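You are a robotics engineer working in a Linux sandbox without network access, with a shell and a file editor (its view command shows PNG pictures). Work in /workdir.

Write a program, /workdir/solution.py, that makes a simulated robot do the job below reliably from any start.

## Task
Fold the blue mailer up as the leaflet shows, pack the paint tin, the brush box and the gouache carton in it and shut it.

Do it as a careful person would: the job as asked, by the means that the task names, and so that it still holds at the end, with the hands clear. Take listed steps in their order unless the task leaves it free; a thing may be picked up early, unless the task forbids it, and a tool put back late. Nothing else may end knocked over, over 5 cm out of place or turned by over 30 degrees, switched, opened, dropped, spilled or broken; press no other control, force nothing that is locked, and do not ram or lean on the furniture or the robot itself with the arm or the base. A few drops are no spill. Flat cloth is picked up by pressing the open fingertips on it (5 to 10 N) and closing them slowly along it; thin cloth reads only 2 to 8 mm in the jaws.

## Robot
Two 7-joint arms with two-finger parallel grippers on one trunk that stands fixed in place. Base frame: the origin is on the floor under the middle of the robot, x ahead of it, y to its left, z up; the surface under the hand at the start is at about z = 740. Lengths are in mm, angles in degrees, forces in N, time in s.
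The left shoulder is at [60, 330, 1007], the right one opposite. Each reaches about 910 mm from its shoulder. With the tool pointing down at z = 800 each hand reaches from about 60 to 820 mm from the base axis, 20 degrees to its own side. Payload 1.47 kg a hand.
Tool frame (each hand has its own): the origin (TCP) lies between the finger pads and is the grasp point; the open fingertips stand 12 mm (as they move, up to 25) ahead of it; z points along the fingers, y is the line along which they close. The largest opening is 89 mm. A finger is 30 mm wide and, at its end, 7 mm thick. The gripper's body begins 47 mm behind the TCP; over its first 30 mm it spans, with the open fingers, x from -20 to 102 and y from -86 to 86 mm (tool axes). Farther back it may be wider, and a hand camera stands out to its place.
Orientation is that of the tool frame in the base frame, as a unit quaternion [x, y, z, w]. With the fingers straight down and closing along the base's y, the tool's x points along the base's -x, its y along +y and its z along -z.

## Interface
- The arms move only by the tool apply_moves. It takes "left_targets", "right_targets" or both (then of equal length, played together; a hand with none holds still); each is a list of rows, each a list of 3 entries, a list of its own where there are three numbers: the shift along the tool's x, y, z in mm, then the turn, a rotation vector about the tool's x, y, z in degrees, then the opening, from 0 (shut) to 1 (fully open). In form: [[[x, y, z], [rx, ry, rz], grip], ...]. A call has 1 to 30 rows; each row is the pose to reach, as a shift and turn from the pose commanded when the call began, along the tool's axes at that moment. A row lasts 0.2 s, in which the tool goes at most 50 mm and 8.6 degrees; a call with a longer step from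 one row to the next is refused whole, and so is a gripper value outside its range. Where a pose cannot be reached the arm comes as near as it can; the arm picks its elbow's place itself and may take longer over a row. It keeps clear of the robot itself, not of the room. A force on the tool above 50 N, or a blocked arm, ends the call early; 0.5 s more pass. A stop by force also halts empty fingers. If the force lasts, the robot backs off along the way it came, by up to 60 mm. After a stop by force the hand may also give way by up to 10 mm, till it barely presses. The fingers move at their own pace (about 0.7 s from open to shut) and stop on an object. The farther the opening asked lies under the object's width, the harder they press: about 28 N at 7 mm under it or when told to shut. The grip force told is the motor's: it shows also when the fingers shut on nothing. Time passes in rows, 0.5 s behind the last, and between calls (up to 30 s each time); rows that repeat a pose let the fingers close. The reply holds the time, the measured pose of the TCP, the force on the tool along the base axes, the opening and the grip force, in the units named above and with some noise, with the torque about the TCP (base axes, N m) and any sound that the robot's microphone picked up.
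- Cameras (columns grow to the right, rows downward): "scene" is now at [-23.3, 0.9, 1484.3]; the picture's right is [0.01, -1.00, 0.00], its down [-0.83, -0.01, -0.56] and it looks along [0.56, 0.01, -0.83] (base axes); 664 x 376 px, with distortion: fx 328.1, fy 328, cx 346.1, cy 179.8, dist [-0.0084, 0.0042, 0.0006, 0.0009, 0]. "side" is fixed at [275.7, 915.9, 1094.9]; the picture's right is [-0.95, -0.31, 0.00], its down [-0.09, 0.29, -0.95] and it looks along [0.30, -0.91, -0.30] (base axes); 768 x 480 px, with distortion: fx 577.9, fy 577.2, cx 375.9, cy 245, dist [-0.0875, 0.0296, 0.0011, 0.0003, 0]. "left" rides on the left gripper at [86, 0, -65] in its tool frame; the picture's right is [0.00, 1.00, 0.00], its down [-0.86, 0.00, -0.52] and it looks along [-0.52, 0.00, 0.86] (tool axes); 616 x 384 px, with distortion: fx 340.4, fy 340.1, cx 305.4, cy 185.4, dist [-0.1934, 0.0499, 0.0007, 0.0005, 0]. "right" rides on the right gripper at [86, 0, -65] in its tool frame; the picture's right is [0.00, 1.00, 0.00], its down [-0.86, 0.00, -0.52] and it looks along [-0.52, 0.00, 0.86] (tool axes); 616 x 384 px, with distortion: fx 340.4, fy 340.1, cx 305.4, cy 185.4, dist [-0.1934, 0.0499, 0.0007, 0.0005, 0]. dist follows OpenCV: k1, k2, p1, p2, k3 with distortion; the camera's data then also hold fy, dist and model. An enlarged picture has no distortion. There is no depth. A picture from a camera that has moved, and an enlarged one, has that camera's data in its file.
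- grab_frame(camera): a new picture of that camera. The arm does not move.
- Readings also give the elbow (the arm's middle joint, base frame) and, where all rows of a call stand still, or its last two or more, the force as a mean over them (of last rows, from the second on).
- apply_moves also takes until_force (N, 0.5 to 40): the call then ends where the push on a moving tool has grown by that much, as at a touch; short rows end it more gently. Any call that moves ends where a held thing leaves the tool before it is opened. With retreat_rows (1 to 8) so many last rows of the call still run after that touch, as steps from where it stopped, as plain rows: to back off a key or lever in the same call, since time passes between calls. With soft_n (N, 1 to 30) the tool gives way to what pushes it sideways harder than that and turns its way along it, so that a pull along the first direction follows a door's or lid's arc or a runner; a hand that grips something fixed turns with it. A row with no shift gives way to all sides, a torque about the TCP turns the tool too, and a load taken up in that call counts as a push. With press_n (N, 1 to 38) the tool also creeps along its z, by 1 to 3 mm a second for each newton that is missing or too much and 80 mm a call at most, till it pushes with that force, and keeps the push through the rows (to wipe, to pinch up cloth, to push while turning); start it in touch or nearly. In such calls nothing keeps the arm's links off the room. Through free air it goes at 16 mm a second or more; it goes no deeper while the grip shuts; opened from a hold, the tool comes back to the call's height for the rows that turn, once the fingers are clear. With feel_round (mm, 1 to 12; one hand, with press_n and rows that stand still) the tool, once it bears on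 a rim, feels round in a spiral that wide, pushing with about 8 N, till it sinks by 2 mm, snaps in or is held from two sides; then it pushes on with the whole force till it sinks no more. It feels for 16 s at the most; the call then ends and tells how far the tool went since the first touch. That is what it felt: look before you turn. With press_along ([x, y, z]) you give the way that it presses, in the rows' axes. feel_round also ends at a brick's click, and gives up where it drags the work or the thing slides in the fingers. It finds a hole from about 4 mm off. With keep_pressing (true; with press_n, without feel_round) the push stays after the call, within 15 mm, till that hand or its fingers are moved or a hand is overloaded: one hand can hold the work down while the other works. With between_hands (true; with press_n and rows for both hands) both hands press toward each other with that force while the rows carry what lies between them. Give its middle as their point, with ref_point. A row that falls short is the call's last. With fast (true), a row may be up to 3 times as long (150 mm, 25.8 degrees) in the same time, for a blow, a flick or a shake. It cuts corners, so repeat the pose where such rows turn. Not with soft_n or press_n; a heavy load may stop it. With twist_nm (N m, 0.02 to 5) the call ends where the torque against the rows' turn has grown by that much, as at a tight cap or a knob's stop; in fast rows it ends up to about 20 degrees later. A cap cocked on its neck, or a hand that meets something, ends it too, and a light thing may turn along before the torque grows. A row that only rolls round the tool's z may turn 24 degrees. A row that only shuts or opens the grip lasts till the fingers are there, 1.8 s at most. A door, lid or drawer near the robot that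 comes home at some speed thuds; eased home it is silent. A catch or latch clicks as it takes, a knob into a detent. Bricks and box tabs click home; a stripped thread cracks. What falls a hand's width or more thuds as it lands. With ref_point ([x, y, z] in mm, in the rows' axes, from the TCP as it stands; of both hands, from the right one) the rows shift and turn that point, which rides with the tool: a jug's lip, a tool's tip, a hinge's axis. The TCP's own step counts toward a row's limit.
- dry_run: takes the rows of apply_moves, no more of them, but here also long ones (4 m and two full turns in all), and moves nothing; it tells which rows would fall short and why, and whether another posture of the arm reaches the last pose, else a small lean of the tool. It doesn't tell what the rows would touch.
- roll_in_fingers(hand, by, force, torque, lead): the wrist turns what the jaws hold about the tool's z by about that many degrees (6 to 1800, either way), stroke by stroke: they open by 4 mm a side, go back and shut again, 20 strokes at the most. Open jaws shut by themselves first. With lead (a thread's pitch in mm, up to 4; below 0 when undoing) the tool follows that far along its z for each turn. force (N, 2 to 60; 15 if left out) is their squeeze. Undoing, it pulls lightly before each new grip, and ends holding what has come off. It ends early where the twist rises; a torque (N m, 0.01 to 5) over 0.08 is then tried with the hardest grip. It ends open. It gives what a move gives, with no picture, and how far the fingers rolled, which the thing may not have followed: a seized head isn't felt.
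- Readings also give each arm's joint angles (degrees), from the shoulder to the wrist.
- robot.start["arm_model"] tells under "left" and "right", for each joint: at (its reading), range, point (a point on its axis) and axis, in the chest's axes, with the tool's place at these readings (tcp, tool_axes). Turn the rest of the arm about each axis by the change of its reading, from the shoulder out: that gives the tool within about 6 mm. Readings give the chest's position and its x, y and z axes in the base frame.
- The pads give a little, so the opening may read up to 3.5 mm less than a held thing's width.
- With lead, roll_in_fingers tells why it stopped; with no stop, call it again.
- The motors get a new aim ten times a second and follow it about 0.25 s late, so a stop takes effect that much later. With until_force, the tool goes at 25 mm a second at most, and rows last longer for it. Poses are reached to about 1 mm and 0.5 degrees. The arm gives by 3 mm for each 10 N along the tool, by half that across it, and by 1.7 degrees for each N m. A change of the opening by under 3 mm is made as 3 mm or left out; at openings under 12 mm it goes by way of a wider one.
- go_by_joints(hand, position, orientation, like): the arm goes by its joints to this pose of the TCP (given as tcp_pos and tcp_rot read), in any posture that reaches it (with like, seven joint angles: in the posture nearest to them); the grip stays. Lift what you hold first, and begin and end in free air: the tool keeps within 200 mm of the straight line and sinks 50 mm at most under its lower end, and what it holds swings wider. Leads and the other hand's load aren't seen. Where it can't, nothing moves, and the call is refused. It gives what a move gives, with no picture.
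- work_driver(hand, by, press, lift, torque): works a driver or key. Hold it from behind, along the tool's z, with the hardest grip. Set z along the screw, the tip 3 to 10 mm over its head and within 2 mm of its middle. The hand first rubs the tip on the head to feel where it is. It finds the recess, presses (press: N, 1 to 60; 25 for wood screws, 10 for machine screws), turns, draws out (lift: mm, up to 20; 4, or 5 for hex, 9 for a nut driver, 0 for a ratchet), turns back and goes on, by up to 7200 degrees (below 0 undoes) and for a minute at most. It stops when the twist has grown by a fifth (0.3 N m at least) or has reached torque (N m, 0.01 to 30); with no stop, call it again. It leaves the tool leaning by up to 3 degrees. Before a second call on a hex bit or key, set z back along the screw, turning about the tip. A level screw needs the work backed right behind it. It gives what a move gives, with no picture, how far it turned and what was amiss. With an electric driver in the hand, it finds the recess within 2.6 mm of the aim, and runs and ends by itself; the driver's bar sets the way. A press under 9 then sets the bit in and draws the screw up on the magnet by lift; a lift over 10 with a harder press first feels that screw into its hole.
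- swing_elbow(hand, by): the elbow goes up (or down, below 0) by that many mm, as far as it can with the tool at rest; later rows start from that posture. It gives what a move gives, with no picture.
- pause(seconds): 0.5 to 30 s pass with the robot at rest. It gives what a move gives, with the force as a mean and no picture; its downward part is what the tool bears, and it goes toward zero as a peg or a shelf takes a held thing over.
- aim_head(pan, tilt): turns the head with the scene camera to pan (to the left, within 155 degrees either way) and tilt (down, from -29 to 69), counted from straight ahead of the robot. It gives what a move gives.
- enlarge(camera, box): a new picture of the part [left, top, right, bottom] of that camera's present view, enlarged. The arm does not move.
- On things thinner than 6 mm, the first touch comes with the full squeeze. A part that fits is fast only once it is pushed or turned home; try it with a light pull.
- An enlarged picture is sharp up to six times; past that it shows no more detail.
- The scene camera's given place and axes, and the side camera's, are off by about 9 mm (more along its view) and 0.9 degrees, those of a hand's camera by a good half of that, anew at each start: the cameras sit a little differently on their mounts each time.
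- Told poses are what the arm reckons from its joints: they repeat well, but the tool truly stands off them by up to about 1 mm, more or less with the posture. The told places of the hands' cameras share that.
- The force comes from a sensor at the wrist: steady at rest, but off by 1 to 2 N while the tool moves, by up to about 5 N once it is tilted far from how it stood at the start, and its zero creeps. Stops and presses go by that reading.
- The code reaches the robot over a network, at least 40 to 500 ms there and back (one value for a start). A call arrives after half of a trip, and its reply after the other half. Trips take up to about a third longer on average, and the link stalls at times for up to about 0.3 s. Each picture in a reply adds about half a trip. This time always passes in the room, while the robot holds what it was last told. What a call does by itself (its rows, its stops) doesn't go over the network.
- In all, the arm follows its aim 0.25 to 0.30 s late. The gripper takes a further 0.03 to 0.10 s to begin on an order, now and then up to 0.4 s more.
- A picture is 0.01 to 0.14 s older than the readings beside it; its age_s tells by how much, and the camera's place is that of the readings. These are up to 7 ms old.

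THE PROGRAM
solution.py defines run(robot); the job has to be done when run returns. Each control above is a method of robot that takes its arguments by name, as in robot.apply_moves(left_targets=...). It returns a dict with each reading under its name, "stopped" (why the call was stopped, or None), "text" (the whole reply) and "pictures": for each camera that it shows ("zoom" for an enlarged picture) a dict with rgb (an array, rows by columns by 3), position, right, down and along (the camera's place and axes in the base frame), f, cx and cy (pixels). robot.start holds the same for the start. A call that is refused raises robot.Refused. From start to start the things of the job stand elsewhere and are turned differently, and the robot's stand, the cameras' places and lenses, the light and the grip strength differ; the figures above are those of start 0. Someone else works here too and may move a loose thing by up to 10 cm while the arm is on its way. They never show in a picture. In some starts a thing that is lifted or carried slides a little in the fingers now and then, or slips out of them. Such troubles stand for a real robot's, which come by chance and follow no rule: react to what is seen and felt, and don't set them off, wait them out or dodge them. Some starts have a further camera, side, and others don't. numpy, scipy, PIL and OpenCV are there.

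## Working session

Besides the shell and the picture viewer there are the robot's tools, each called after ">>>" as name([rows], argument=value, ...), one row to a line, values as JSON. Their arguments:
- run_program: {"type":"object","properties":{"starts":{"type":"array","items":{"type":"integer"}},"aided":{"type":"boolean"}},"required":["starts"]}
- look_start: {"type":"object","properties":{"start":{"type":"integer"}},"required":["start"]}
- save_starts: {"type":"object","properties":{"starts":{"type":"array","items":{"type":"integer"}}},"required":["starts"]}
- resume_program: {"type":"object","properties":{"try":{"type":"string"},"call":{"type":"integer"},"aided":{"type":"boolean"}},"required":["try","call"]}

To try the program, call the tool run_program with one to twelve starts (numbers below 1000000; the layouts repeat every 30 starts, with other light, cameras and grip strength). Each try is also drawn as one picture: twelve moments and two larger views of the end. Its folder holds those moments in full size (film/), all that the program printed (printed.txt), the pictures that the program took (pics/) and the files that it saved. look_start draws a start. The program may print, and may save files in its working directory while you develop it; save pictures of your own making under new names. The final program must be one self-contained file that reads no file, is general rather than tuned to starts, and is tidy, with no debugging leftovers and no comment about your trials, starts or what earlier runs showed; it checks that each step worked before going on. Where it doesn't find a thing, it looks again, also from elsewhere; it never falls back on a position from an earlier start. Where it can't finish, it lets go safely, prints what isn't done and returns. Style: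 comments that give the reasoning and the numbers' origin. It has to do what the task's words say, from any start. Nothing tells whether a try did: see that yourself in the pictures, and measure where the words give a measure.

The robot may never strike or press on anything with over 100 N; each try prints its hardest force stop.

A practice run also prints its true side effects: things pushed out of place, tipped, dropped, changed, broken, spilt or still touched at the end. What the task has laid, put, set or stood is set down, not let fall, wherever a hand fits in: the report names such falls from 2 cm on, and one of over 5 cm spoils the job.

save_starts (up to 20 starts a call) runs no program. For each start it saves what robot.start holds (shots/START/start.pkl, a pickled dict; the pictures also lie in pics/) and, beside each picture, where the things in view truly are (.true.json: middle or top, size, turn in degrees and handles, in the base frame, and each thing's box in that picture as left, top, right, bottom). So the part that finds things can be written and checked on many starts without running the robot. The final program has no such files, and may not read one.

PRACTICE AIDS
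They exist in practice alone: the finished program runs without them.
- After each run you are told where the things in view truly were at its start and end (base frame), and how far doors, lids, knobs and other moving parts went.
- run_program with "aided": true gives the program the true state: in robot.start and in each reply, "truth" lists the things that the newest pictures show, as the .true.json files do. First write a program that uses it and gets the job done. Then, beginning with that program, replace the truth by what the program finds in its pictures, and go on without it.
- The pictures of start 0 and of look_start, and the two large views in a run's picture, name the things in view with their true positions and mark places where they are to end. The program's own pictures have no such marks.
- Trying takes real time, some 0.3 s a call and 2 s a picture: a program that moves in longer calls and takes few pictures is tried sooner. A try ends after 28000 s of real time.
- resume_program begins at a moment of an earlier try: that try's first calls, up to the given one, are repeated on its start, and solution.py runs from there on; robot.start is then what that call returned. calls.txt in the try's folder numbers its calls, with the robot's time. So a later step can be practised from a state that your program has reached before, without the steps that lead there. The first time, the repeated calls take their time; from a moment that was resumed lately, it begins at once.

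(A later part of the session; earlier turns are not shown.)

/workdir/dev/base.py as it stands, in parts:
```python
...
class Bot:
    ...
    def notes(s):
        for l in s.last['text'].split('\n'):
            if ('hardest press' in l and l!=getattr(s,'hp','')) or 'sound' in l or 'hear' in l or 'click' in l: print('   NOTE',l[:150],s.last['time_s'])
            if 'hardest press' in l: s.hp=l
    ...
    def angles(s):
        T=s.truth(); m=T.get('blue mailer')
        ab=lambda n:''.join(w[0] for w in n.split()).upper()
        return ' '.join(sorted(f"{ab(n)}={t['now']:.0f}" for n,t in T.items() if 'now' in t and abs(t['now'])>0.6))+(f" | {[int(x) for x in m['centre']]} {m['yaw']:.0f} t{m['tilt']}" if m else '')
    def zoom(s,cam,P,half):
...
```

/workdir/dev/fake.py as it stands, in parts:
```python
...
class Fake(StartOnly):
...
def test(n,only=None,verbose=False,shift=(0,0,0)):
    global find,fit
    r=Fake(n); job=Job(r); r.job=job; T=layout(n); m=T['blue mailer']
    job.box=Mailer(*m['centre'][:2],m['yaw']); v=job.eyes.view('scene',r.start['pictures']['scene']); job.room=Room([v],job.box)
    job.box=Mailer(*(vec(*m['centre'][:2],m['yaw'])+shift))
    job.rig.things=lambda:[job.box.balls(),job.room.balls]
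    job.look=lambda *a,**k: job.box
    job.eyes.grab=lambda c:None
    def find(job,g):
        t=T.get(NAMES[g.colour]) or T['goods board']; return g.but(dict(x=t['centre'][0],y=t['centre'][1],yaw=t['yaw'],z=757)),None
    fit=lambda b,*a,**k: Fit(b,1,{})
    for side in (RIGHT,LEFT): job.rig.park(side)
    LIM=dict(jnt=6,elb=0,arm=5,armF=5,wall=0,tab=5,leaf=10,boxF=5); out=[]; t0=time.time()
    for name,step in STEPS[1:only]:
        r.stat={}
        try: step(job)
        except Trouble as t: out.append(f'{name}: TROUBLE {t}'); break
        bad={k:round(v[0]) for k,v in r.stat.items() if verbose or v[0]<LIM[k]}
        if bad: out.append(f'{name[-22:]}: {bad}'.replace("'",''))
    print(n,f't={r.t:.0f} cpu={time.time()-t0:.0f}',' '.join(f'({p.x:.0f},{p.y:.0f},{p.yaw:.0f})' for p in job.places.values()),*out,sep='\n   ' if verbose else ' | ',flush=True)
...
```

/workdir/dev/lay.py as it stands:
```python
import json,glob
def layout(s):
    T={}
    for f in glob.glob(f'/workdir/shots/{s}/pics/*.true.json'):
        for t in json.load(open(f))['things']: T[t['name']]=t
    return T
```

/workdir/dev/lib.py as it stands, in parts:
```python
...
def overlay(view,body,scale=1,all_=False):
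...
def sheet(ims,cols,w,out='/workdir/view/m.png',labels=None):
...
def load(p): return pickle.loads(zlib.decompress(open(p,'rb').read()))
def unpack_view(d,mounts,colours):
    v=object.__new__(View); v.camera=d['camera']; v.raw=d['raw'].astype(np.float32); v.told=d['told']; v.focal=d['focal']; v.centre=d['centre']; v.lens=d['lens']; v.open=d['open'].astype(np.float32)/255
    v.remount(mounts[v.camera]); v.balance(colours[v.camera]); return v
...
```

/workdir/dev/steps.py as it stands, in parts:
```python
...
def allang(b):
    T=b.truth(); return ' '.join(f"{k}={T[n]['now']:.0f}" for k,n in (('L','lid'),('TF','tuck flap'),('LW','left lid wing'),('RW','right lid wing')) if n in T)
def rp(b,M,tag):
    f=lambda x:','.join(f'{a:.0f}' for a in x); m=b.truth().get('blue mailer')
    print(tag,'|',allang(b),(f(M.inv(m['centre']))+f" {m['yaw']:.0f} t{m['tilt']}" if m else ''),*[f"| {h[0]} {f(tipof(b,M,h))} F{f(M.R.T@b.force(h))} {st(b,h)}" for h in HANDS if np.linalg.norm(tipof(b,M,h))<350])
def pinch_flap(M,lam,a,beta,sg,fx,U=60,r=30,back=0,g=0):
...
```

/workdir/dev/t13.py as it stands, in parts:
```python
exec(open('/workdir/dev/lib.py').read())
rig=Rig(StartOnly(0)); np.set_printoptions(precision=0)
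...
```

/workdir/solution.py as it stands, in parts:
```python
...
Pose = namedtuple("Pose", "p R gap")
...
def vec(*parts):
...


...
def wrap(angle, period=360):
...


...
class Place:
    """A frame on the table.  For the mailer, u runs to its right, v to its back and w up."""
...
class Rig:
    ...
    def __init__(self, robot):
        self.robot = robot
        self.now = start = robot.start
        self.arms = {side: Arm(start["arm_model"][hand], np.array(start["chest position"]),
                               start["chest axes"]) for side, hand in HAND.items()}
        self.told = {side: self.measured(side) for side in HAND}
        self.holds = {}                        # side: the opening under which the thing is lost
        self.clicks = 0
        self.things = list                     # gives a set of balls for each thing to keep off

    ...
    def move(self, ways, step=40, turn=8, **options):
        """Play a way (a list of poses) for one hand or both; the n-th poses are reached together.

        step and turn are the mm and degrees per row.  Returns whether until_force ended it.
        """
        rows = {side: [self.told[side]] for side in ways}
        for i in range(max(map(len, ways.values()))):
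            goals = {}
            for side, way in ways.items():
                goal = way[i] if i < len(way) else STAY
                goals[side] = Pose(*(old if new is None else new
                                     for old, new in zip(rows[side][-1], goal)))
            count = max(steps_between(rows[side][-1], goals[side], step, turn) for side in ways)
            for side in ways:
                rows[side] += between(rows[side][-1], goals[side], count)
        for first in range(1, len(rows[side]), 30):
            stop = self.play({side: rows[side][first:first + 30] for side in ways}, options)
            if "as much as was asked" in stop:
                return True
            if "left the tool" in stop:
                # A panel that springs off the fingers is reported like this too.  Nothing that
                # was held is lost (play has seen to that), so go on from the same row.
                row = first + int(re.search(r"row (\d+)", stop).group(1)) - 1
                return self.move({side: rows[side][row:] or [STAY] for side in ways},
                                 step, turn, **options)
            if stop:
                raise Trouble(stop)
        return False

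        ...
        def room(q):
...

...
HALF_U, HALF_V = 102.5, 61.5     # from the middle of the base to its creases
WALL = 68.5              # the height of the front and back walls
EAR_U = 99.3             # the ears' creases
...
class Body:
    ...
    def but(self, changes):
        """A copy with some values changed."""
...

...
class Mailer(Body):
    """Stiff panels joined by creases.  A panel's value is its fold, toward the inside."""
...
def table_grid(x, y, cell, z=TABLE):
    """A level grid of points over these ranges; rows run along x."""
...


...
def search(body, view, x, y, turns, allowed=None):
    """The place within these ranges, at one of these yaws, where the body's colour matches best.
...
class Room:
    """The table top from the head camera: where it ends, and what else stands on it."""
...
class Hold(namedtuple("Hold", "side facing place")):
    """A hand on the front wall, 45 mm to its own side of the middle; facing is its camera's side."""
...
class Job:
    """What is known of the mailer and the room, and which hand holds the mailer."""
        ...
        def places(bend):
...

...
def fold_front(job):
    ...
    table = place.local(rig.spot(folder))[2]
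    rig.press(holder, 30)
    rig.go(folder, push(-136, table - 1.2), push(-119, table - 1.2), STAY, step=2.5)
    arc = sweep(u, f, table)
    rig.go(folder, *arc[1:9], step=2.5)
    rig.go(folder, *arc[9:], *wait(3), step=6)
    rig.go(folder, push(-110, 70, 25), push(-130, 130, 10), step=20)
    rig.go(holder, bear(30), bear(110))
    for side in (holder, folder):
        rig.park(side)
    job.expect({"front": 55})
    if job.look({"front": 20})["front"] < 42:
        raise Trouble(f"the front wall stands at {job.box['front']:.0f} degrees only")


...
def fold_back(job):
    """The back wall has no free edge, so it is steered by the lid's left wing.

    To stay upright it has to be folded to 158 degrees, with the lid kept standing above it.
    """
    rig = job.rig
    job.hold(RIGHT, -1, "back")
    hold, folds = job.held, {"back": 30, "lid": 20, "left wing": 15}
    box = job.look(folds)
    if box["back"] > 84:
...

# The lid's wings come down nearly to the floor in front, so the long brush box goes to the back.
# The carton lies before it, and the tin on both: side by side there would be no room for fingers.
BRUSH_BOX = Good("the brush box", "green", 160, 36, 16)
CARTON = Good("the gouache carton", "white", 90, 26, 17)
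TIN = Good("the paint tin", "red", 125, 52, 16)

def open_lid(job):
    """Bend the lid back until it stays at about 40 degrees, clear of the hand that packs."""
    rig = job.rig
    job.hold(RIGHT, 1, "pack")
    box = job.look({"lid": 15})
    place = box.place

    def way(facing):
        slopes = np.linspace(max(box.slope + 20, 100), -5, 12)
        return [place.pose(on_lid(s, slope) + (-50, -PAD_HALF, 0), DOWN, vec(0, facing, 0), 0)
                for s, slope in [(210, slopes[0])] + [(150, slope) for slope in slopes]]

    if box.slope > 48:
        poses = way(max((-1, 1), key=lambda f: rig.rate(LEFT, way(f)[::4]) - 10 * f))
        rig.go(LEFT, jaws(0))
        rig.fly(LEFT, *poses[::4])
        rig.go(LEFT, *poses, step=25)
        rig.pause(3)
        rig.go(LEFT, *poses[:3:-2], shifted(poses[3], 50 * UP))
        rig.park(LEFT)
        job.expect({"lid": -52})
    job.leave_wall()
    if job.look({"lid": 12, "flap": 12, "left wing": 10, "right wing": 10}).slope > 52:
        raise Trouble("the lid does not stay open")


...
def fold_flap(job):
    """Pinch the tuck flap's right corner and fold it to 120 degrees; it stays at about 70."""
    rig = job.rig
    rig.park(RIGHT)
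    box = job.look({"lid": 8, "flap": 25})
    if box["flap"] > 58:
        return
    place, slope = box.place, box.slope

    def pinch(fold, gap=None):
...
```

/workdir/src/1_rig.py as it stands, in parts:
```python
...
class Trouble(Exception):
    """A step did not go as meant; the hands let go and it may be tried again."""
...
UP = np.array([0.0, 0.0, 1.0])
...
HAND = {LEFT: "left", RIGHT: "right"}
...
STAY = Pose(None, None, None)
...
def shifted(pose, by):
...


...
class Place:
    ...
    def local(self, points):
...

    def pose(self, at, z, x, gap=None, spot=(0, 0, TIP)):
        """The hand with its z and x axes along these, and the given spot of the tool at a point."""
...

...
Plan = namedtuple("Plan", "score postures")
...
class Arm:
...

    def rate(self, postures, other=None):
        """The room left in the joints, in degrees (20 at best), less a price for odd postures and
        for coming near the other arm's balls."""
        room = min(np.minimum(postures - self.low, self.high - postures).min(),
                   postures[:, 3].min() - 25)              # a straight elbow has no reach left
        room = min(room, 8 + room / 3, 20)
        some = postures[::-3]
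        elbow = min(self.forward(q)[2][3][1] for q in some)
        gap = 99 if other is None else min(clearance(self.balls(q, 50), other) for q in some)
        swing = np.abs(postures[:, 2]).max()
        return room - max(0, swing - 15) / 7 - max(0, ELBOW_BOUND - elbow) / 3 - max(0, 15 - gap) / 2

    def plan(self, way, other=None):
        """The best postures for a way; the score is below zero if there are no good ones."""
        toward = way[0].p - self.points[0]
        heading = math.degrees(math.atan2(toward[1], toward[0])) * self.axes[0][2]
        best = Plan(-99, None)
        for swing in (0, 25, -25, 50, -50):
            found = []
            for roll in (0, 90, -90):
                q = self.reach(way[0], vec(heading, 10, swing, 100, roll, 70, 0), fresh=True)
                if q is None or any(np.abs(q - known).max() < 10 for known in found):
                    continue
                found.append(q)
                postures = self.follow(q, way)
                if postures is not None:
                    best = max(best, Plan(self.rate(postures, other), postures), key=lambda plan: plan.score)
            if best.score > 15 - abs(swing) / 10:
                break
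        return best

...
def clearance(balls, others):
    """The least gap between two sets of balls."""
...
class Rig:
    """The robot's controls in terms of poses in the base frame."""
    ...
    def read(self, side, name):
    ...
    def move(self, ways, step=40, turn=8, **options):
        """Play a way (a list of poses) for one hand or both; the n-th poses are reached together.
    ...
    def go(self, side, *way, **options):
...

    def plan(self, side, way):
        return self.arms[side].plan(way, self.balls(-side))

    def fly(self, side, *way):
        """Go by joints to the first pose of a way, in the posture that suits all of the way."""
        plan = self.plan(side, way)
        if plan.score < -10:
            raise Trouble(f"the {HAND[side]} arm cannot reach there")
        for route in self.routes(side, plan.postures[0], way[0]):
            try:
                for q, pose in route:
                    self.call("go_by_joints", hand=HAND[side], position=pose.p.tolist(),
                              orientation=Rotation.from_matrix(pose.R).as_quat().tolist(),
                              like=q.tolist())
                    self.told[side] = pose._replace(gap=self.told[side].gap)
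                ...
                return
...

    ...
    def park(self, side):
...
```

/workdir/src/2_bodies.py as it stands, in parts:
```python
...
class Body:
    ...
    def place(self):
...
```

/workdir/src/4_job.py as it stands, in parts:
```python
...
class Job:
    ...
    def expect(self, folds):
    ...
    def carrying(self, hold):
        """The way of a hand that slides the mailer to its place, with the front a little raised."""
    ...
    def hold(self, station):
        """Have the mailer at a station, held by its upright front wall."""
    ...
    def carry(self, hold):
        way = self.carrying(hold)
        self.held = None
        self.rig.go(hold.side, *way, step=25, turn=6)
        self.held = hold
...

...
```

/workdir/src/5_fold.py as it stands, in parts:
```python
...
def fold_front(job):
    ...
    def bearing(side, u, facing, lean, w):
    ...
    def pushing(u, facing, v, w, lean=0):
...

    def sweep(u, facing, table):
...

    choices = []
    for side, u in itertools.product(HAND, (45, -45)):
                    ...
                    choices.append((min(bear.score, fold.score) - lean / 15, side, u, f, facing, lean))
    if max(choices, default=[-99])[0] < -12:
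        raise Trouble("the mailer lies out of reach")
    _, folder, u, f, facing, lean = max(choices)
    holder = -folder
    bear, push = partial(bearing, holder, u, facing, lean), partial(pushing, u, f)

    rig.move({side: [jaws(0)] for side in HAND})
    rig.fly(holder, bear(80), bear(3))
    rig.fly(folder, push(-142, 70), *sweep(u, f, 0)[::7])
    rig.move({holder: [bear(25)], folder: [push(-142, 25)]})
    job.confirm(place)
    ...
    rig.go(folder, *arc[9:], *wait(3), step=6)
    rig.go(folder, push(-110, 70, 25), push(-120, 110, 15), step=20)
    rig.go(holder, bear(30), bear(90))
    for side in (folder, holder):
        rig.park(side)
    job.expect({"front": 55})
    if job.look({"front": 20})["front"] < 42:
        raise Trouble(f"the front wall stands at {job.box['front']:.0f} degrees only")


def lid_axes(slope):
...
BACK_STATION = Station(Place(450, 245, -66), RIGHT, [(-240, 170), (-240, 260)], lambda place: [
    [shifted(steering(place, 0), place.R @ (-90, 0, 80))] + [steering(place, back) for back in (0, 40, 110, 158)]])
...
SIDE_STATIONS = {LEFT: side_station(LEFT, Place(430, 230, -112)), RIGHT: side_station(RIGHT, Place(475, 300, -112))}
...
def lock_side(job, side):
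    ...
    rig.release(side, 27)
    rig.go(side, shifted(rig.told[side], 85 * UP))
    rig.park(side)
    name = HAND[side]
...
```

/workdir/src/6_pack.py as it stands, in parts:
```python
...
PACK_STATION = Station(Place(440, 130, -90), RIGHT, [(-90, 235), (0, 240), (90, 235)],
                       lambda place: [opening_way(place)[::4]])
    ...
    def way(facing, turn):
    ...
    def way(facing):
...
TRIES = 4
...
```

```bash
cd /workdir; export OMP_NUM_THREADS=1; python3 - <<'E'
p='src/5_fold.py'; s=open(p).read()
i=s.index('    choices = []'); j=s.index('    if max(choices, default')
s=s[:i]+'''    def folding(u, facing):
        return ([pushing(u, facing, -150, 90), pushing(u, facing, -138, 0)] + sweep(u, facing, 0)[7::7]
                + [pushing(u, facing, -110, 70, 25), pushing(u, facing, -130, 110, 15)])

    choices = []
    for side, u in itertools.product(HAND, (45, -45)):
        for facing, lean in ((side, 20), (-side, 20), (side, 35)):
            bear = rig.arms[-side].plan([bearing(-side, u, facing, lean, w) for w in (80, 3)])
            if bear.score > -10:
                balls = np.vstack([rig.arms[-side].balls(q, 0) for q in bear.postures[[0, -1]]])
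                for f in (1, -1):
                    fold = rig.arms[side].plan(folding(u, f), balls)
                    choices.append((min(bear.score, fold.score) - lean / 15, side, u, f, facing, lean))
'''+s[j:]
s=s.replace('''    rig.fly(holder, bear(80), bear(3))
    rig.fly(folder, push(-142, 70), *sweep(u, f, 0)[::7])
''','''    way = folding(u, f)
    rig.fly(folder, *way)
    rig.fly(holder, bear(80), bear(3))
''').replace("rig.go(folder, push(-110, 70, 25), push(-120, 110, 15), step=20)","rig.go(folder, *way[-2:], step=20)").replace("bear(30), bear(90)","bear(30), bear(80)").replace("for side in (folder, holder):","for side in (holder, folder):")
open(p,'w').write(s)
p='src/1_rig.py'; s=open(p).read()
s=s.replace("- max(0, 15 - gap) / 2","- max(0, 15 - gap) / 1.5")
open(p,'w').write(s)
E
cat > dev/t15.py <<'E'
import sys; N=int(sys.argv[1]); K=int(sys.argv[2]); __name__='x'; exec(open('/workdir/dev/fake.py').read()); np.set_printoptions(precision=0)
old=Fake.check
def check(s,side,kind):
    old(s,side,kind); A=s.arms[side].balls(s.q[side],s.cmd[side].gap); B=s.job.box.balls()
    D=np.linalg.norm(A[:,None,:3]-B[None,:,:3],axis=2)-A[:,None,3]-B[None,:,3]; i,j=np.unravel_index(D.argmin(),D.shape); L=s.job.box.place.local
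    if D.min()<8 and kind=='F': print(round(s.t),side,s.q[side],round(D.min()),i,L(A[i,:3]),L(B[j,:3]),L(s.cmd[side].p))
Fake.check=check; test(N,K)
E
python3 dev/t15.py 0 8
cat > dev/t16.py <<'E'
import sys; __name__='x'; exec(open('/workdir/dev/fake.py').read())
for n in sys.argv[2:]: test(int(n),int(sys.argv[1]))
E
(python3 dev/t16.py 2 $(seq 0 14) > /tmp/a.txt 2>&1 &  python3 dev/t16.py 2 $(seq 15 29) > /tmp/b.txt 2>&1; wait); cat /tmp/a.txt /tmp/b.txt | grep -E "front|Err" | cut -c1-200
```

```text
170 -1 [-31.  35.   3.  99.  26.  85. 118.] 2 38 [-131.  -39.   67.] [-108.  -34.   61.] [-139.  -39.   72.]
256 1 [ 36.  31.  17.  83. -13.  68. -84.] -2 42 [153.  68. 173.] [150.  81. 159.] [ 99. -15. 126.]
0 | t=259 cpu=10 | (450,245,-66) (430,230,-112) (475,300,-112) |  in the right back ear: {boxF: 2} | ng the right side wall: {boxF: -2}
12 | t=50 cpu=3 |  | ding up the front wall: {arm: 3}
23 | t=50 cpu=3 |  | ding up the front wall: {arm: -29, armF: -1}
```

```bash
cd /workdir; export OMP_NUM_THREADS=1; python3 - <<'E'
p='src/4_job.py'; s=open(p).read()
s=s.replace('''        way = self.carrying(hold)
        self.held = None
''','''        self.rig.park(-hold.side)
        way = self.carrying(hold)
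        self.held = None
''')
open(p,'w').write(s)
p='src/5_fold.py'; s=open(p).read()
s=s.replace("    rig.go(side, shifted(rig.told[side], 85 * UP))\n","    rig.go(side, *(shifted(over[-1]._replace(gap=None), place.R @ by) for by in ((0, 0, 60), (50 * side, -40, 110))))\n")
open(p,'w').write(s)
E
sed 's/    if max(choices, default/    print(*[np.round(c) for c in sorted(choices)[::-1][:8]],place.x,place.y,place.yaw,sep="\\n")\n&/' src/5_fold.py > /tmp/5.py; cp src/5_fold.py /tmp/5o.py; cp /tmp/5.py src/5_fold.py; python3 dev/t14.py 23 2; cp /tmp/5o.py src/5_fold.py
```

```text
[ 4.  1. 45. -1.  1. 20.]
[ 4.  1. 45. -1. -1. 20.]
[ 4.  1. 45. -1.  1. 35.]
[ -8.   1. -45.  -1.   1.  20.]
[ -8.   1. -45.  -1.  -1.  20.]
[-8.  1. 45.  1.  1. 35.]
[-10.   1.  45.   1.  -1.  20.]
[-10.   1.  45.   1.   1.  20.]
345.0
241.0
-103.0
28  1 [ 75.  35.  -0. 102.   0.  42.  -3.] [  19.    2.    0.  154.   45.   29. -124.] -5 27 22 [ 213.  225. 1029.   46.] [ 302.  246. 1050.   52.] [  45. -125.   29.] [51. 35. 29.]
28  1 [ 75.  34.  -0. 102.   0.  44.  -3.] [  19.    2.    0.  154.   45.   29. -124.] -9 27 21 [ 215.  225. 1039.   46.] [ 287.  251. 1085.   52.] [  45. -123.   40.] [51. 35. 29.]
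28  1 [ 75.  33.  -0. 102.   0.  44.  -3.] [  19.    2.    0.  154.   45.   29. -124.] -12 27 21 [ 217.  224. 1045.   46.] [ 287.  251. 1085.   52.] [  45. -121.   45.] [51. 35. 29.]
28  1 [ 74.  33.  -1. 102.   0.  45.  -3.] [  19.    2.    0.  154.   45.   29. -124.] -16 27 21 [ 219.  224. 1049.   46.] [ 287.  251. 1085.   52.] [  45. -119.   50.] [51. 35. 29.]
28  1 [ 74.  33.  -1. 102.   0.  45.  -3.] [  19.    2.    0.  154.   45.   29. -124.] -19 27 21 [ 221.  223. 1054.   46.] [ 287.  251. 1085.   52.] [  45. -117.   54.] [51. 35. 29.]
28  1 [ 74.  32.  -1. 102.   0.  46.  -4.] [  19.    2.    0.  154.   45.   29. -124.] -23 27 21 [ 223.  223. 1058.   46.] [ 287.  251. 1085.   52.] [  45. -114.   59.] [51. 35. 29.]
34  1 [ 74.  31.  -1. 102.   0.  47.  -4.] [  19.    2.    0.  154.   45.   29. -124.] -29 27 21 [ 228.  222. 1065.   46.] [ 287.  251. 1085.   52.] [  45. -109.   65.] [51. 35. 29.]
23 | t=50 cpu=3 |  | ding up the front wall: {arm: -29, armF: -1}
```

```bash
cd /workdir; export OMP_NUM_THREADS=1; python3 - <<'E'
p='src/5_fold.py'; s=open(p).read()
s=s.replace('''        return ([pushing(u, facing, -150, 90), pushing(u, facing, -138, 0)] + sweep(u, facing, 0)[7::7]
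                + [pushing(u, facing, -110, 70, 25), pushing(u, facing, -130, 110, 15)])
''','''        return ([pushing(u, facing, -142, 25), pushing(u, facing, -138, 0)] + sweep(u, facing, 0)[7::7]
                + [pushing(u, facing, -110, 62, 25), pushing(u, facing, -135, 62, 20)])
''')
s=s.replace('''    rig.fly(folder, *way)
    rig.fly(holder, bear(80), bear(3))
    rig.move({holder: [bear(25)], folder: [push(-142, 25)]})
''','''    rig.fly(folder, push(-142, 85), *way)
    rig.go(folder, way[0])
    rig.fly(holder, bear(80), bear(3))
    rig.go(holder, bear(25))
''')
s=s.replace('''    for side in (holder, folder):
        rig.park(side)
    job.expect({"front": 55})
''','''    job.expect({"front": 55})
    rig.park(holder)
    rig.go(folder, push(-150, 120, 10))
    rig.park(folder)
''')
open(p,'w').write(s)
p='src/1_rig.py'; s=open(p).read()
s=s.replace("some = postures[::-3]","some = postures[::-2]")
open(p,'w').write(s)
E
(python3 dev/t16.py 2 $(seq 0 14) > /tmp/a.txt 2>&1 &  python3 dev/t16.py 2 $(seq 15 29) > /tmp/b.txt 2>&1; wait); cat /tmp/a.txt /tmp/b.txt | grep -E "front|Err" | cut -c1-200; python3 dev/fake.py 0 13 | cut -c1-300
```

```text
23 | t=53 cpu=4 |  | ding up the front wall: {arm: -29, armF: -9}
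0 | t=633 cpu=19 | (450,245,-66) (430,230,-112) (475,300,-112) (440,130,-90) | ing the left side wall: {arm: 1}
13 | t=635 cpu=18 | (450,245,-66) (430,230,-105) (505,300,-112) (440,130,-90) | ing the left side wall: {arm: 2}
```

```bash
cd /workdir; export OMP_NUM_THREADS=1; python3 - <<'E'
p='src/5_fold.py'; s=open(p).read()
i=s.index('    choices = []'); j=s.index('    holder = -folder')
s=s[:i]+'''    best = (-15,)
    for side, u, f in itertools.product(HAND, (45, -45), (1, -1)):
        fold = rig.arms[side].plan([pushing(u, f, -142, 85)] + folding(u, f))
        if fold.score > best[0]:
            swept = np.vstack([rig.arms[side].balls(q, 0) for q in fold.postures[2:]])
            for facing, lean in ((side, 20), (-side, 20), (side, 35)):
                bear = rig.arms[-side].plan([bearing(-side, u, facing, lean, w) for w in (70, 3)], swept)
                score = min(bear.score, fold.score) - lean / 15
                if score > best[0]:
                    best = (score, side, u, f, facing, lean, swept)
    if len(best) == 1:
        raise Trouble("the mailer lies out of reach")
    _, folder, u, f, facing, lean, swept = best
'''+s[j:]
s=s.replace("rig.fly(holder, bear(80), bear(3))","rig.fly(holder, bear(70), bear(3), other=swept)").replace("bear(30), bear(80)","bear(30), bear(70)")
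open(p,'w').write(s)
p='src/1_rig.py'; s=open(p).read()
s=s.replace('''    def plan(self, side, way):
        return self.arms[side].plan(way, self.balls(-side))
''','''    def plan(self, side, way, other=None):
        return self.arms[side].plan(way, self.balls(-side) if other is None else other)
''').replace("def fly(self, side, *way):","def fly(self, side, *way, other=None):").replace("plan = self.plan(side, way)\n        if plan.score < -10","plan = self.plan(side, way, other)\n        if plan.score < -15")
open(p,'w').write(s)
E
sed 's/    holder = -folder/    print(np.round(best[:6]),end=" ")\n&/' src/5_fold.py > /tmp/5.py; cp src/5_fold.py /tmp/5o.py; cp /tmp/5.py src/5_fold.py
(python3 dev/t16.py 2 $(seq 0 14) > /tmp/a.txt 2>&1 &  python3 dev/t16.py 2 $(seq 15 29) > /tmp/b.txt 2>&1; wait); cp /tmp/5o.py src/5_fold.py; cat /tmp/a.txt /tmp/b.txt | sed 's/  */ /g;s/\.//g' | cut -c1-120
```

```text
[ 8 -1 -45 -1 -1 35] 0 | t=54 cpu=2 | 
[ 8 -1 -45 -1 -1 35] 1 | t=54 cpu=2 | 
[ 8 1 45 -1 1 35] 2 | t=51 cpu=2 | 
[ 8 1 -45 1 1 35] 3 | t=55 cpu=4 | 
[ 8 1 45 -1 1 35] 4 | t=52 cpu=3 | 
[ 8 1 -45 1 1 35] 5 | t=42 cpu=3 | | folding up the front wall: TROUBLE a pose was out of reach
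[ 8 1 45 1 1 35] 6 | t=55 cpu=2 | 
[ 8 1 45 1 1 35] 7 | t=55 cpu=4 | 
[ 8 -1 -45 -1 -1 35] 8 | t=55 cpu=3 | 
[ 8 1 -45 1 1 35] 9 | t=56 cpu=3 | 
[ 8 1 -45 -1 1 35] 10 | t=52 cpu=4 | 
[ 8 -1 -45 -1 -1 35] 11 | t=54 cpu=3 | 
[ 6 1 45 1 1 35] 12 | t=54 cpu=3 | | ding up the front wall: {arm: -1}
[ 8 1 45 1 1 35] 13 | t=54 cpu=4 | 
[ 3 -1 -45 -1 -1 35] 14 | t=55 cpu=2 | 
[ 7 1 45 -1 1 35] 15 | t=52 cpu=2 | 
[ 8 -1 -45 -1 -1 35] 16 | t=55 cpu=2 | 
[ 7 1 45 1 1 35] 17 | t=56 cpu=3 | 
[ 8 1 45 -1 1 35] 18 | t=52 cpu=2 | 
[ 8 1 45 -1 1 35] 19 | t=52 cpu=3 | 
[ 8 1 45 -1 1 35] 20 | t=51 cpu=2 | 
[ 8 -1 45 1 -1 35] 21 | t=53 cpu=2 | 
[ 8 -1 45 -1 -1 35] 22 | t=55 cpu=3 | 
[-7 1 45 -1 1 35] 23 | t=53 cpu=2 | | ding up the front wall: {arm: -17, armF: -15}
[ 6 1 45 1 1 35] 24 | t=58 cpu=3 | 
[ 8 1 45 -1 1 35] 25 | t=52 cpu=2 | 
[ 6 1 45 1 1 35] 26 | t=57 cpu=3 | 
[ 8 -1 45 1 -1 35] 27 | t=52 cpu=2 | 
[ 8 1 45 -1 1 35] 28 | t=52 cpu=2 | 
[ 8 1 45 -1 1 35] 29 | t=52 cpu=2 | 
```

```bash
cd /workdir; export OMP_NUM_THREADS=1; python3 - <<'E'
p='src/1_rig.py'; s=open(p).read()
s=s.replace("def rate(self, postures, other=None):","def rate(self, postures, other=None, gap=0):")
s=s.replace("gap = 99 if other is None else min(clearance(self.balls(q, 50), other) for q in some)","apart = 99 if other is None else min(clearance(self.balls(q, gap), other) for q in some)").replace("max(0, 15 - gap) / 1.5","max(0, 15 - apart) / 1.5")
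s=s.replace("        best = Plan(-99, None)\n","        best, gap = Plan(-99, None), max(pose.gap or 0 for pose in way)\n").replace("self.rate(postures, other), postures","self.rate(postures, other, gap), postures")
open(p,'w').write(s)
p='src/5_fold.py'; s=open(p).read()
s=s.replace("fold = rig.arms[side].plan([pushing(u, f, -142, 85)] + folding(u, f))","fold = rig.arms[side].plan(folding(u, f))")
s=s.replace("for q in fold.postures[2:]])","for q in fold.postures[2:-1]])")
s=s.replace('''        return ([pushing(u, facing, -142, 25), pushing(u, facing, -138, 0)] + sweep(u, facing, 0)[7::7]
                + [pushing(u, facing, -110, 62, 25), pushing(u, facing, -135, 62, 20)])
''','''        push = partial(pushing, u, facing)
        return ([push(-142, 85), push(-142, 25), push(-138, 0)] + sweep(u, facing, 0)[7::7]
                + [push(-110, 62, 25), push(-135, 62, 20), push(-140, 105, 15)])
''').replace("rig.fly(folder, push(-142, 85), *way)\n    rig.go(folder, way[0])","rig.fly(folder, *way)\n    rig.go(folder, way[1])").replace("rig.go(folder, *way[-2:], step=20)","rig.go(folder, *way[-3:-1], step=20)").replace("rig.go(folder, push(-150, 120, 10))","rig.go(folder, way[-1])")
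open(p,'w').write(s)
E
sed 's/    holder = -folder/    print(np.round(best[:6]),end=" ")\n&/' src/5_fold.py > /tmp/5.py; cp src/5_fold.py /tmp/5o.py; cp /tmp/5.py src/5_fold.py
(python3 dev/t16.py 2 $(seq 0 14) > /tmp/a.txt 2>&1 &  python3 dev/t16.py 2 $(seq 15 29) > /tmp/b.txt 2>&1; wait); cp /tmp/5o.py src/5_fold.py; cat /tmp/a.txt /tmp/b.txt | sed 's/  */ /g;s/\.//g;s/| t=.. cpu=. |//' | cut -c1-120 | paste - - -
```

```text
[12 1 45 -1 1 35] 0  	[ 13 -1 -45 -1 -1 20] 1  	[17 1 45 -1 1 35] 2  
[17 1 45 1 1 35] 3  	[17 1 45 -1 1 35] 4  	[17 1 45 -1 1 35] 5  
[ 17 1 -45 -1 1 35] 6  	[17 1 45 -1 1 35] 7  	[13 1 45 -1 1 35] 8  
[ 17 1 -45 -1 1 35] 9  	[ 17 1 -45 -1 1 35] 10  	[12 1 45 -1 1 35] 11  
[ 7 1 45 1 1 35] 12  	[17 1 45 1 1 35] 13  	[ 4 -1 -45 -1 -1 20] 14  
[17 1 45 -1 1 35] 15  	[ 14 -1 -45 -1 -1 20] 16  	[17 1 45 -1 1 35] 17  
[ 17 1 -45 -1 1 35] 18  	[17 1 45 -1 1 35] 19  	[17 1 45 -1 1 35] 20  
[16 1 45 -1 1 35] 21  	[ 13 -1 -45 -1 -1 35] 22  	[-7 1 45 -1 1 35] 23  | ding up the front wall: {arm: -17, armF: -15}
[16 1 45 -1 1 35] 24  	[15 1 45 -1 1 35] 25  	[16 1 45 -1 1 35] 26  
[17 1 45 -1 1 35] 27  	[17 1 45 -1 1 35] 28  	[17 1 45 -1 1 35] 29  
```

```bash
cd /workdir; cat > dev/hook.py <<'E'


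# ---- dev hook
import pickle as _pk, base64 as _b64, zlib as _zl
np.set_printoptions(precision=1, suppress=True, linewidth=200)
TRUTH={}; STATE=None; FIRST=0; LAST=99; VERB=1; LOOKS=[]
TN={'front':'front wall','back':'back wall','flap':'tuck flap','left wing':'left lid wing','right wing':'right lid wing'}
ab=lambda n:''.join(w[0] for w in n.split()).upper() if ' ' in n else n
class Proxy:
    def __init__(s,r): s._r=r; s.start=dict(r.start); s.Refused=r.Refused; s.n=0; s.t=0; s.hp=''; s.note(r.start)
    def note(s,o):
        s.t=o.get('time_s',s.t)
        for t in o.get('truth',[]): TRUTH[t['name'].replace('blue mailer ','')]=dict(t,at=s.n)
    def __getattr__(s,n):
        f=getattr(s._r,n)
        def g(**k):
            try: o=f(**k)
            except s.Refused as e: print('   REFUSED',s.n,n,str(e)[:150]); raise
            s.n+=1; s.note(o)
            if o.get('stopped') and 'as much as' not in o['stopped']: print('   STOP',s.n,o['stopped'][:130])
            for l in o['text'].splitlines():
                if (l.startswith('heard') and (VERB or 'click' not in l)) or 'out of reach' in l or ('hardest press' in l and l!=s.hp): print('   NOTE',s.n,l[:200])
                if 'hardest press' in l: s.hp=l
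            return o
        return g
def save(name,obj): open(name,'wb').write(_zl.compress(_pk.dumps(obj),1))
def pack_view(v):
    return dict(camera=v.camera,png=cv2.imencode('.png',v.raw.astype(np.uint8))[1].tobytes(),told=v.told,focal=v.focal,centre=v.centre,lens=v.lens,open=cv2.imencode('.png',(v.open*255).astype(np.uint8))[1].tobytes())
GN={'red':'paint tin','green':'brush box','white':'gouache carton'}
def versus(b,names):
    if isinstance(b,Good):
        t=TRUTH.get(GN[b.colour]); return 'no truth' if not t else f"{b.colour} err {vec(*(b.middle-t['centre']),wrap(b['yaw']-t['yaw'],180))}"+('' if t['at']>=JOB.rig.robot.n-1 else ' old')
    m=TRUTH.get('blue mailer'); o=f"({b['x']:.0f},{b['y']:.0f},{b['yaw']:.0f})"
    if m: o+=f" e({b['x']-m['centre'][0]:.0f},{b['y']-m['centre'][1]:.0f},{b['yaw']-m['yaw']:.0f})"+(f"t{m['tilt']}" if m['tilt'] else '')+('' if m['at']>=JOB.rig.robot.n-1 else 'old')
    for n in names:
        if n in b.CUT: t=TRUTH.get(TN.get(n,n)); o+=f" {ab(n)}={b[n]:.0f}"+(f"/{t['now']:.0f}"+('' if t['at']>=JOB.rig.robot.n-1 else '?') if t else '')
    return o
_fit=fit
def fit(body,views,spread,*a,**k):
    f=_fit(body,views,spread,*a,**k)
    if VERB or f.support<0.8: print(f'   fit {JOB.rig.robot.n} s{f.support:.2f}',versus(f.body,spread))
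    save(f'look_{JOB.rig.robot.n:03d}.pkl',dict(views=[pack_view(v) for v in views],mounts=dict(JOB.eyes.mounts),colours=JOB.eyes.colours,kind=body.colour,prior=body.values,expected=JOB.box.values if JOB.box else None,found=f.body.values,spread=spread,truth=TRUTH,n=JOB.rig.robot.n))
    return f
def angles(): return ' '.join(sorted(f"{ab(n)}={t['now']:.0f}" for n,t in TRUTH.items() if 'now' in t and abs(t['now'])>1.5))
P3=lambda p:(p.x,p.y,p.yaw)
def dump(job):
    h=job.eyes.head; r=job.room.__dict__
    return dict(n=job.rig.robot.n,start={k:job.rig.robot.start[k] for k in ('arm_model','chest position','chest axes')},now={k:v for k,v in job.rig.now.items() if k.startswith(('left_','right_'))},
      box=job.box.values,room={k:(v.astype(np.int16) if k in('inside','free') else v) for k,v in r.items() if k!='grid'},mounts=job.eyes.mounts,colours=job.eyes.colours,
      head=dict(camera='scene',raw=np.zeros(h.raw.shape,np.uint8),told=h.told,focal=h.focal,centre=h.centre,lens=h.lens),told={k:tuple(v) for k,v in job.rig.told.items()},holds=job.rig.holds,
      held=job.held and (job.held.side,P3(job.held.place),job.held.facing),places={P3(k):P3(v) for k,v in job.places.items()},
      rest={k:v for k,v in job.__dict__.items() if k not in('rig','eyes','box','room','held','places')},truth=TRUTH)
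def restore(r,S):
    r.start={**S['now'],**S['start'],**r.start}; r.n=S['n']; job=Job(r); TRUTH.update({**S['truth'],**TRUTH})
    job.box=Mailer(0,0,0).but(S['box']); job.room=object.__new__(Room); job.room.__dict__.update(S['room'],grid=table_grid(Room.X,Room.Y,Room.CELL))
    job.eyes.mounts=S['mounts']; job.eyes.colours=S['colours']; job.eyes.head=object.__new__(View); job.eyes.head.__dict__.update(S['head'])
    job.rig.told={k:Pose(*v) for k,v in S['told'].items()}; job.rig.holds=S['holds']; job.__dict__.update(S['rest']); job.rig.things=lambda:[job.box.balls(),job.room.balls]
    W={P3(s.wish):s.wish for s in (BACK_STATION,PACK_STATION,*SIDE_STATIONS.values())}; job.places={W[k]:Place(*v) for k,v in S['places'].items() if k in W}
    if S['held']: side,p,f=S['held']; job.held=Hold(side,next((q for q in job.places.values() if P3(q)==p),Place(*p)),f)
    return job
_run=run; _Job=Job
def run(robot):
    global JOB,Job,STEPS
    r=Proxy(robot); JOB=restore(r,_pk.loads(_zl.decompress(_b64.b64decode(STATE)))) if STATE else Job(r); Job=lambda robot:JOB
    def wrapped(k,name,step):
        def f(job):
            step(job); save(f'state_{k+1}.pkl',dump(job))
            if VERB: print(f'== {k} {name[-24:]} n={r.n} t={r.t:.0f}',angles() if VERB>1 else '')
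        return f
    STEPS=[(name,wrapped(k,name,step)) for k,(name,step) in enumerate(STEPS)][FIRST:LAST]
    _run(r); print(angles())
E
cat > dev/mk.sh <<'E'
#!/bin/bash
# mk.sh                      pure program
# mk.sh dev "PY" [state]     with hook; PY = extra python; state = runs/X/state_K.pkl
cd /workdir
cat src/[0-9]_*.py > solution.py
if [ $# -gt 0 ]; then cat dev/hook.py >> solution.py
  if [ -n "$3" ]; then python3 - "$3" >> solution.py <<'P'
import sys,base64,re,zlib,pickle
b=open(sys.argv[1],'rb').read(); S=zlib.decompress(b)
print("FIRST=%s; STATE=%r"%(re.search(r'state_(\d+)',sys.argv[1]).group(1),base64.b64encode(zlib.compress(S,9)).decode()))
print('resume at call',pickle.loads(S)['n'],file=sys.stderr)
P
  fi
  if [ -f "$2" ]; then cat "$2" >> solution.py; else echo -e "$2" >> solution.py; fi
fi
python3 -m py_compile solution.py
E
python3 - <<'E'
p='/workdir/dev/lib.py'; s=open(p).read()
s=s.replace("v.raw=d['raw'].astype(np.float32)","v.raw=cv2.imdecode(np.frombuffer(d['png'],np.uint8),-1).astype(np.float32)").replace("v.open=d['open'].astype(np.float32)/255","v.open=cv2.imdecode(np.frombuffer(d['open'],np.uint8),-1).astype(np.float32)/255")
s+='''
def getlook(p):
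    D=load(p); V=[unpack_view(d,D['mounts'],D['colours']) for d in D['views']]
    b={'blue':Mailer(0,0,0),'red':TIN,'green':BRUSH_BOX,'white':CARTON}[D['kind']]
    return D,V,b.but(D['prior']),b.but(D['found'])
'''
open(p,'w').write(s)
E
cat > dev/vl.py <<'E'
exec(open('/workdir/dev/lib.py').read())
# vl.py run n n n ...   overlays of saved looks
d=sorted(glob.glob(f'/workdir/runs/{sys.argv[1]}*'))[0]; ims=[]; L=[]
for n in sys.argv[2:]:
    D,V,p,f=getlook(f'{d}/look_{int(n):03d}.pkl'); ims+=[overlay(v,f,2,True) for v in V]; L+=[n]*len(V)
c=1 if len(ims)==1 else 2 if len(ims)<5 else 3
sheet(ims,c,{1:900,2:700,3:560}[c],labels=L)
E
dev/mk.sh dev "LAST=9; VERB=2"
```

```text
(no output)
```

>>> run_program(starts=[0], aided=true)

```text
start 0: the program ran to its end; ended at 189 s after 99 calls; force stops 3, the hardest at 50 N; side effects: none; picture: runs/051_start0/film.png
truly, at the start (base frame, mm): blue mailer middle [510.0, 226.0, 741.0], turned -120.0 degrees; paint tin middle [546.0, -226.0, 757.0], turned -57.0 degrees; blue mailer inside top [514.0, 224.0, 743.0], turned -120.0 degrees; brush box middle [480.0, -268.0, 757.0], turned -57.0 degrees; gouache carton middle [424.0, -304.0, 757.0], turned -57.0 degrees; blue mailer right front ear middle [365.0, 163.0, 741.0], turned to -0.0 degrees (shut 90.0, open 0.0); blue mailer right outer wall middle [441.0, 107.0, 741.0], turned to 0.0 degrees (shut 90.0, open 0.0); blue mailer right wall top middle [422.0, 74.0, 741.0], turned to 0.0 degrees (shut 90.0, open 0.0); blue mailer front wall middle [427.0, 274.0, 741.0], turned to 0.0 degrees (shut 90.0, open 0.0); goods board middle [487.0, -264.0, 744.0], turned -57.0 degrees; blue mailer right inner wall middle [404.0, 42.0, 741.0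], turned to 0.0 degrees (shut 90.0, open 0.0); blue mailer right back ear middle [529.0, 69.0, 741.0], turned to 0.0 degrees (shut 90.0, open 0.0); blue mailer back wall middle [594.0, 178.0, 741.0], turned to -0.0 degrees (shut 90.0, open 0.0); blue mailer left front ear middle [492.0, 384.0, 741.0], turned to -0.0 degrees (shut 90.0, open 0.0); blue mailer left outer wall middle [579.0, 346.0, 741.0], turned to 0.0 degrees (shut 90.0, open 0.0); blue mailer right lid wing middle [617.0, 29.0, 741.0], turned to 0.0 degrees (shut 90.0, open 0.0)
truly, at the end (base frame, mm): blue mailer middle [528.0, 225.0, 741.0], turned -119.0 degrees; paint tin middle [546.0, -226.0, 757.0], turned -57.0 degrees; blue mailer inside top [532.0, 223.0, 743.0], turned -119.0 degrees; brush box middle [480.0, -268.0, 757.0], turned -57.0 degrees; gouache carton middle [424.0, -304.0, 757.0], turned -57.0 degrees; goods board middle [487.0, -264.0, 744.0], turned -57.0 degrees; blue mailer left front ear middle [506.0, 382.0, 743.0], turned to 0.0 degrees (shut 90.0, open 0.0); blue mailer front wall middle [444.0, 271.0, 743.0], turned to 2.8 degrees (shut 90.0, open 0.0); blue mailer left wall top middle [612.0, 379.0, 742.0], turned to -0.0 degrees (shut 90.0, open 0.0); blue mailer left outer wall middle [594.0, 346.0, 742.0], turned to 0.1 degrees (shut 90.0, open 0.0); blue mailer left inner wall middle [630.0, 412.0, 742.0], turned to 0.0 degrees (shut 90.0, open 0.0); blue mailer right front ear middle [384.0, 158.0, 743.0], turned to 0.0 degrees (shut 90.0, open 0.0); blue mailer right inner wall middle [426.0, 38.0, 742.0], turned to -0.0 degrees (shut 90.0, open 0.0); blue mailer left back ear middle [672.0, 292.0, 742.0], turned to 0.1 degrees (shut 90.0, open 0.0)
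truly, parts that move: blue mailer right front ear turns from 90 (shut) to 0 (open) degrees: -0 at the start, -0 to -0 on the way, 0 at the end; blue mailer right outer wall turns from 90 (shut) to 0 (open) degrees: 0 at the start, 0 to 0.3 on the way, 0.2 at the end; blue mailer right wall top turns from 90 (shut) to 0 (open) degrees: 0 at the start, 0 to 0 on the way, -0 at the end; blue mailer front wall turns from 90 (shut) to 0 (open) degrees: 0 at the start, 0 to 2.8 on the way, 2.8 at the end; blue mailer right inner wall turns from 90 (shut) to 0 (open) degrees: 0 at the start, 0 to 0 on the way, -0 at the end; blue mailer right back ear turns from 90 (shut) to 0 (open) degrees: 0 at the start, 0 to 0.1 on the way, 0.1 at the end; blue mailer back wall turns from 90 (shut) to 0 (open) degrees: -0 at the start, -0 to 0.1 on the way, 0 at the end; blue mailer left front ear turns from 90 (shut) to 0 (open) degrees: -0 at the start, -0 to -0 on the way, 0 at the end
   fit 4 s0.74 (524,230,-120) e(14,4,0)
   fit 24 s0.99 (511,227,-120) e(1,1,0)
== 0 finding the mailer n=24 t=39 
   fit 25 s1.00 (511,227,-120) e(1,1,0) front=1/0
   fit 31 s1.00 (511,227,-120) e(1,1,-0)
   STOP 36 stopped in row 10 (left hand): the force on the tool passed its limit at 50 N (the readings are from after the stop); the commande
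Trouble in folding up the front wall: stopped in row 10 (left hand): the force on the tool passed its limit at 50 N (the readings are from after the stop); the commanded pose is now the measured one.
   fit 43 s1.00 (515,225,-120) e(1,0,0) front=1/-0
   fit 49 s1.00 (516,226,-120) e(2,1,0)
   STOP 54 stopped in row 9 (left hand): the force on the tool passed its limit at 50 N (the readings are from after the stop); the commanded
Trouble in folding up the front wall: stopped in row 9 (left hand): the force on the tool passed its limit at 50 N (the readings are from after the stop); the commanded pose is now the measured one.
   fit 61 s1.00 (519,224,-120) e(1,1,0) front=1/-0
   fit 67 s1.00 (519,224,-120) e(1,1,0)
   STOP 73 stopped in row 3 (right hand): the force on the tool passed its limit at 50 N (the readings are from after the stop); the commande
Trouble in folding up the front wall: stopped in row 3 (right hand): the force on the tool passed its limit at 50 N (the readings are from after the stop); the commanded pose is now the measured one.
   fit 80 s1.00 (526,227,-119) e(0,1,0) front=1/0
   fit 86 s1.00 (527,227,-119) e(1,1,0)
   fit 99 s1.00 (529,226,-119) e(1,1,0) front=3/3
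Trouble in folding up the front wall: the front wall stands at 3 degrees only.
Not done: folding up the front wall, folding up the back wall, folding in the left back ear, folding in the left front ear, folding in the right back ear, folding in the right front ear, locking the right side wall, locking the left side wall.
FW=3
```

```bash
cd /workdir; python3 - <<'E'
p='dev/hook.py'; s=open(p).read()
s=s.replace("""            return o
        return g
""","""            if 'left_force' in o and JOB.box:
                P=JOB.box.place; f=lambda x:','.join(f'{a:.0f}' for a in x); m=TRUTH.get('blue mailer'); line=f"{s.n} {n[:5]} {s.t:.0f}s"
                for h in ('left','right'):
                    tip=P.local(o[h+'_tcp_pos']+Rotation.from_quat(o[h+'_tcp_rot']).apply([0,0,24]))
                    if np.linalg.norm(tip)<330: line+=f" |{h[0]} {f(tip)} F{f(P.R.T@o[h+'_force'])} g{o[h+'_opening']:.0f}"
                line+=' | '+' '.join(sorted(f"{ab(n)}={t['now']:.0f}" for n,t in TRUTH.items() if 'now' in t and abs(t['now'])>1.5 and t['at']==s.n))
                if m and m['at']==s.n: line+=f" @{f(P.local(m['centre']))} {m['yaw']-P.yaw:.0f}"+(f" t{m['tilt']}" if m['tilt'] else '')
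                open('trace.txt','a').write(line+'\\n')
            return o
        return g
""")
open(p,'w').write(s)
E
ls runs/051_start0 runs/051_start0/film | head -50 | tr '\n' ' '; sed -n 26,37p runs/051_start0/calls.txt
```

```text
runs/051_start0: calls.txt film film.png look_004.pkl look_024.pkl look_025.pkl look_031.pkl look_043.pkl look_049.pkl look_061.pkl look_067.pkl look_080.pkl look_086.pkl look_099.pkl pics printed.txt solution.py state_1.pkl  runs/051_start0/film: 00_0s.png 01_13s.png 02_23s.png 03_36s.png 04_56s.png 05_73s.png 06_84s.png 07_103s.png 08_125s.png 09_149s.png 10_170s.png 11_189s.png 26 43.4 s apply_moves
27 46.1 s go_by_joints
28 47.2 s apply_moves
29 49.7 s go_by_joints
30 50.9 s apply_moves
31 51.1 s enlarge
32 52.3 s apply_moves
33 54.4 s apply_moves
34 56.4 s apply_moves
35 58.8 s apply_moves
36 61.6 s apply_moves
37 62.6 s apply_moves
```

View /workdir/runs/051_start0/film.png

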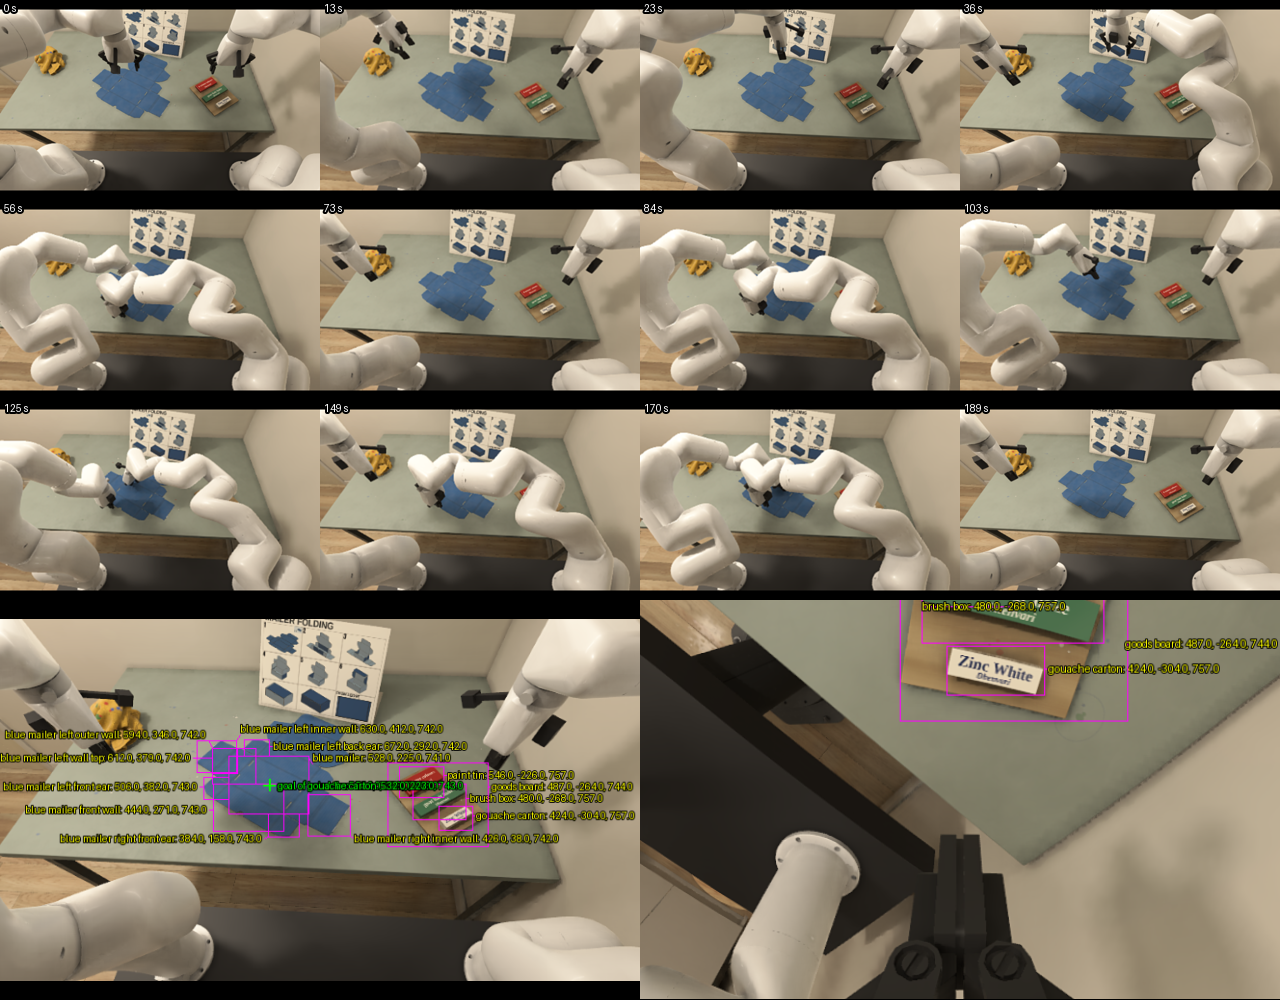

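```bash
cd /workdir; cat > /tmp/x.py <<'E'
LAST=2; TRIES=1
_go=Rig.go
def go(self,side,*way,**k):
    if k.get('step')==2.5 and len(way)==3:
        for v in (3,5,7,9,11,13,15,17): _go(self,side,shifted(way[0],JOB.box.place.R[:,1]*v),STAY,step=2.5)
        return
    return _go(self,side,*way,**k)
Rig.go=go
E
dev/mk.sh dev /tmp/x.py runs/051_start0/state_1.pkl
```

```text
resume at call 24
```

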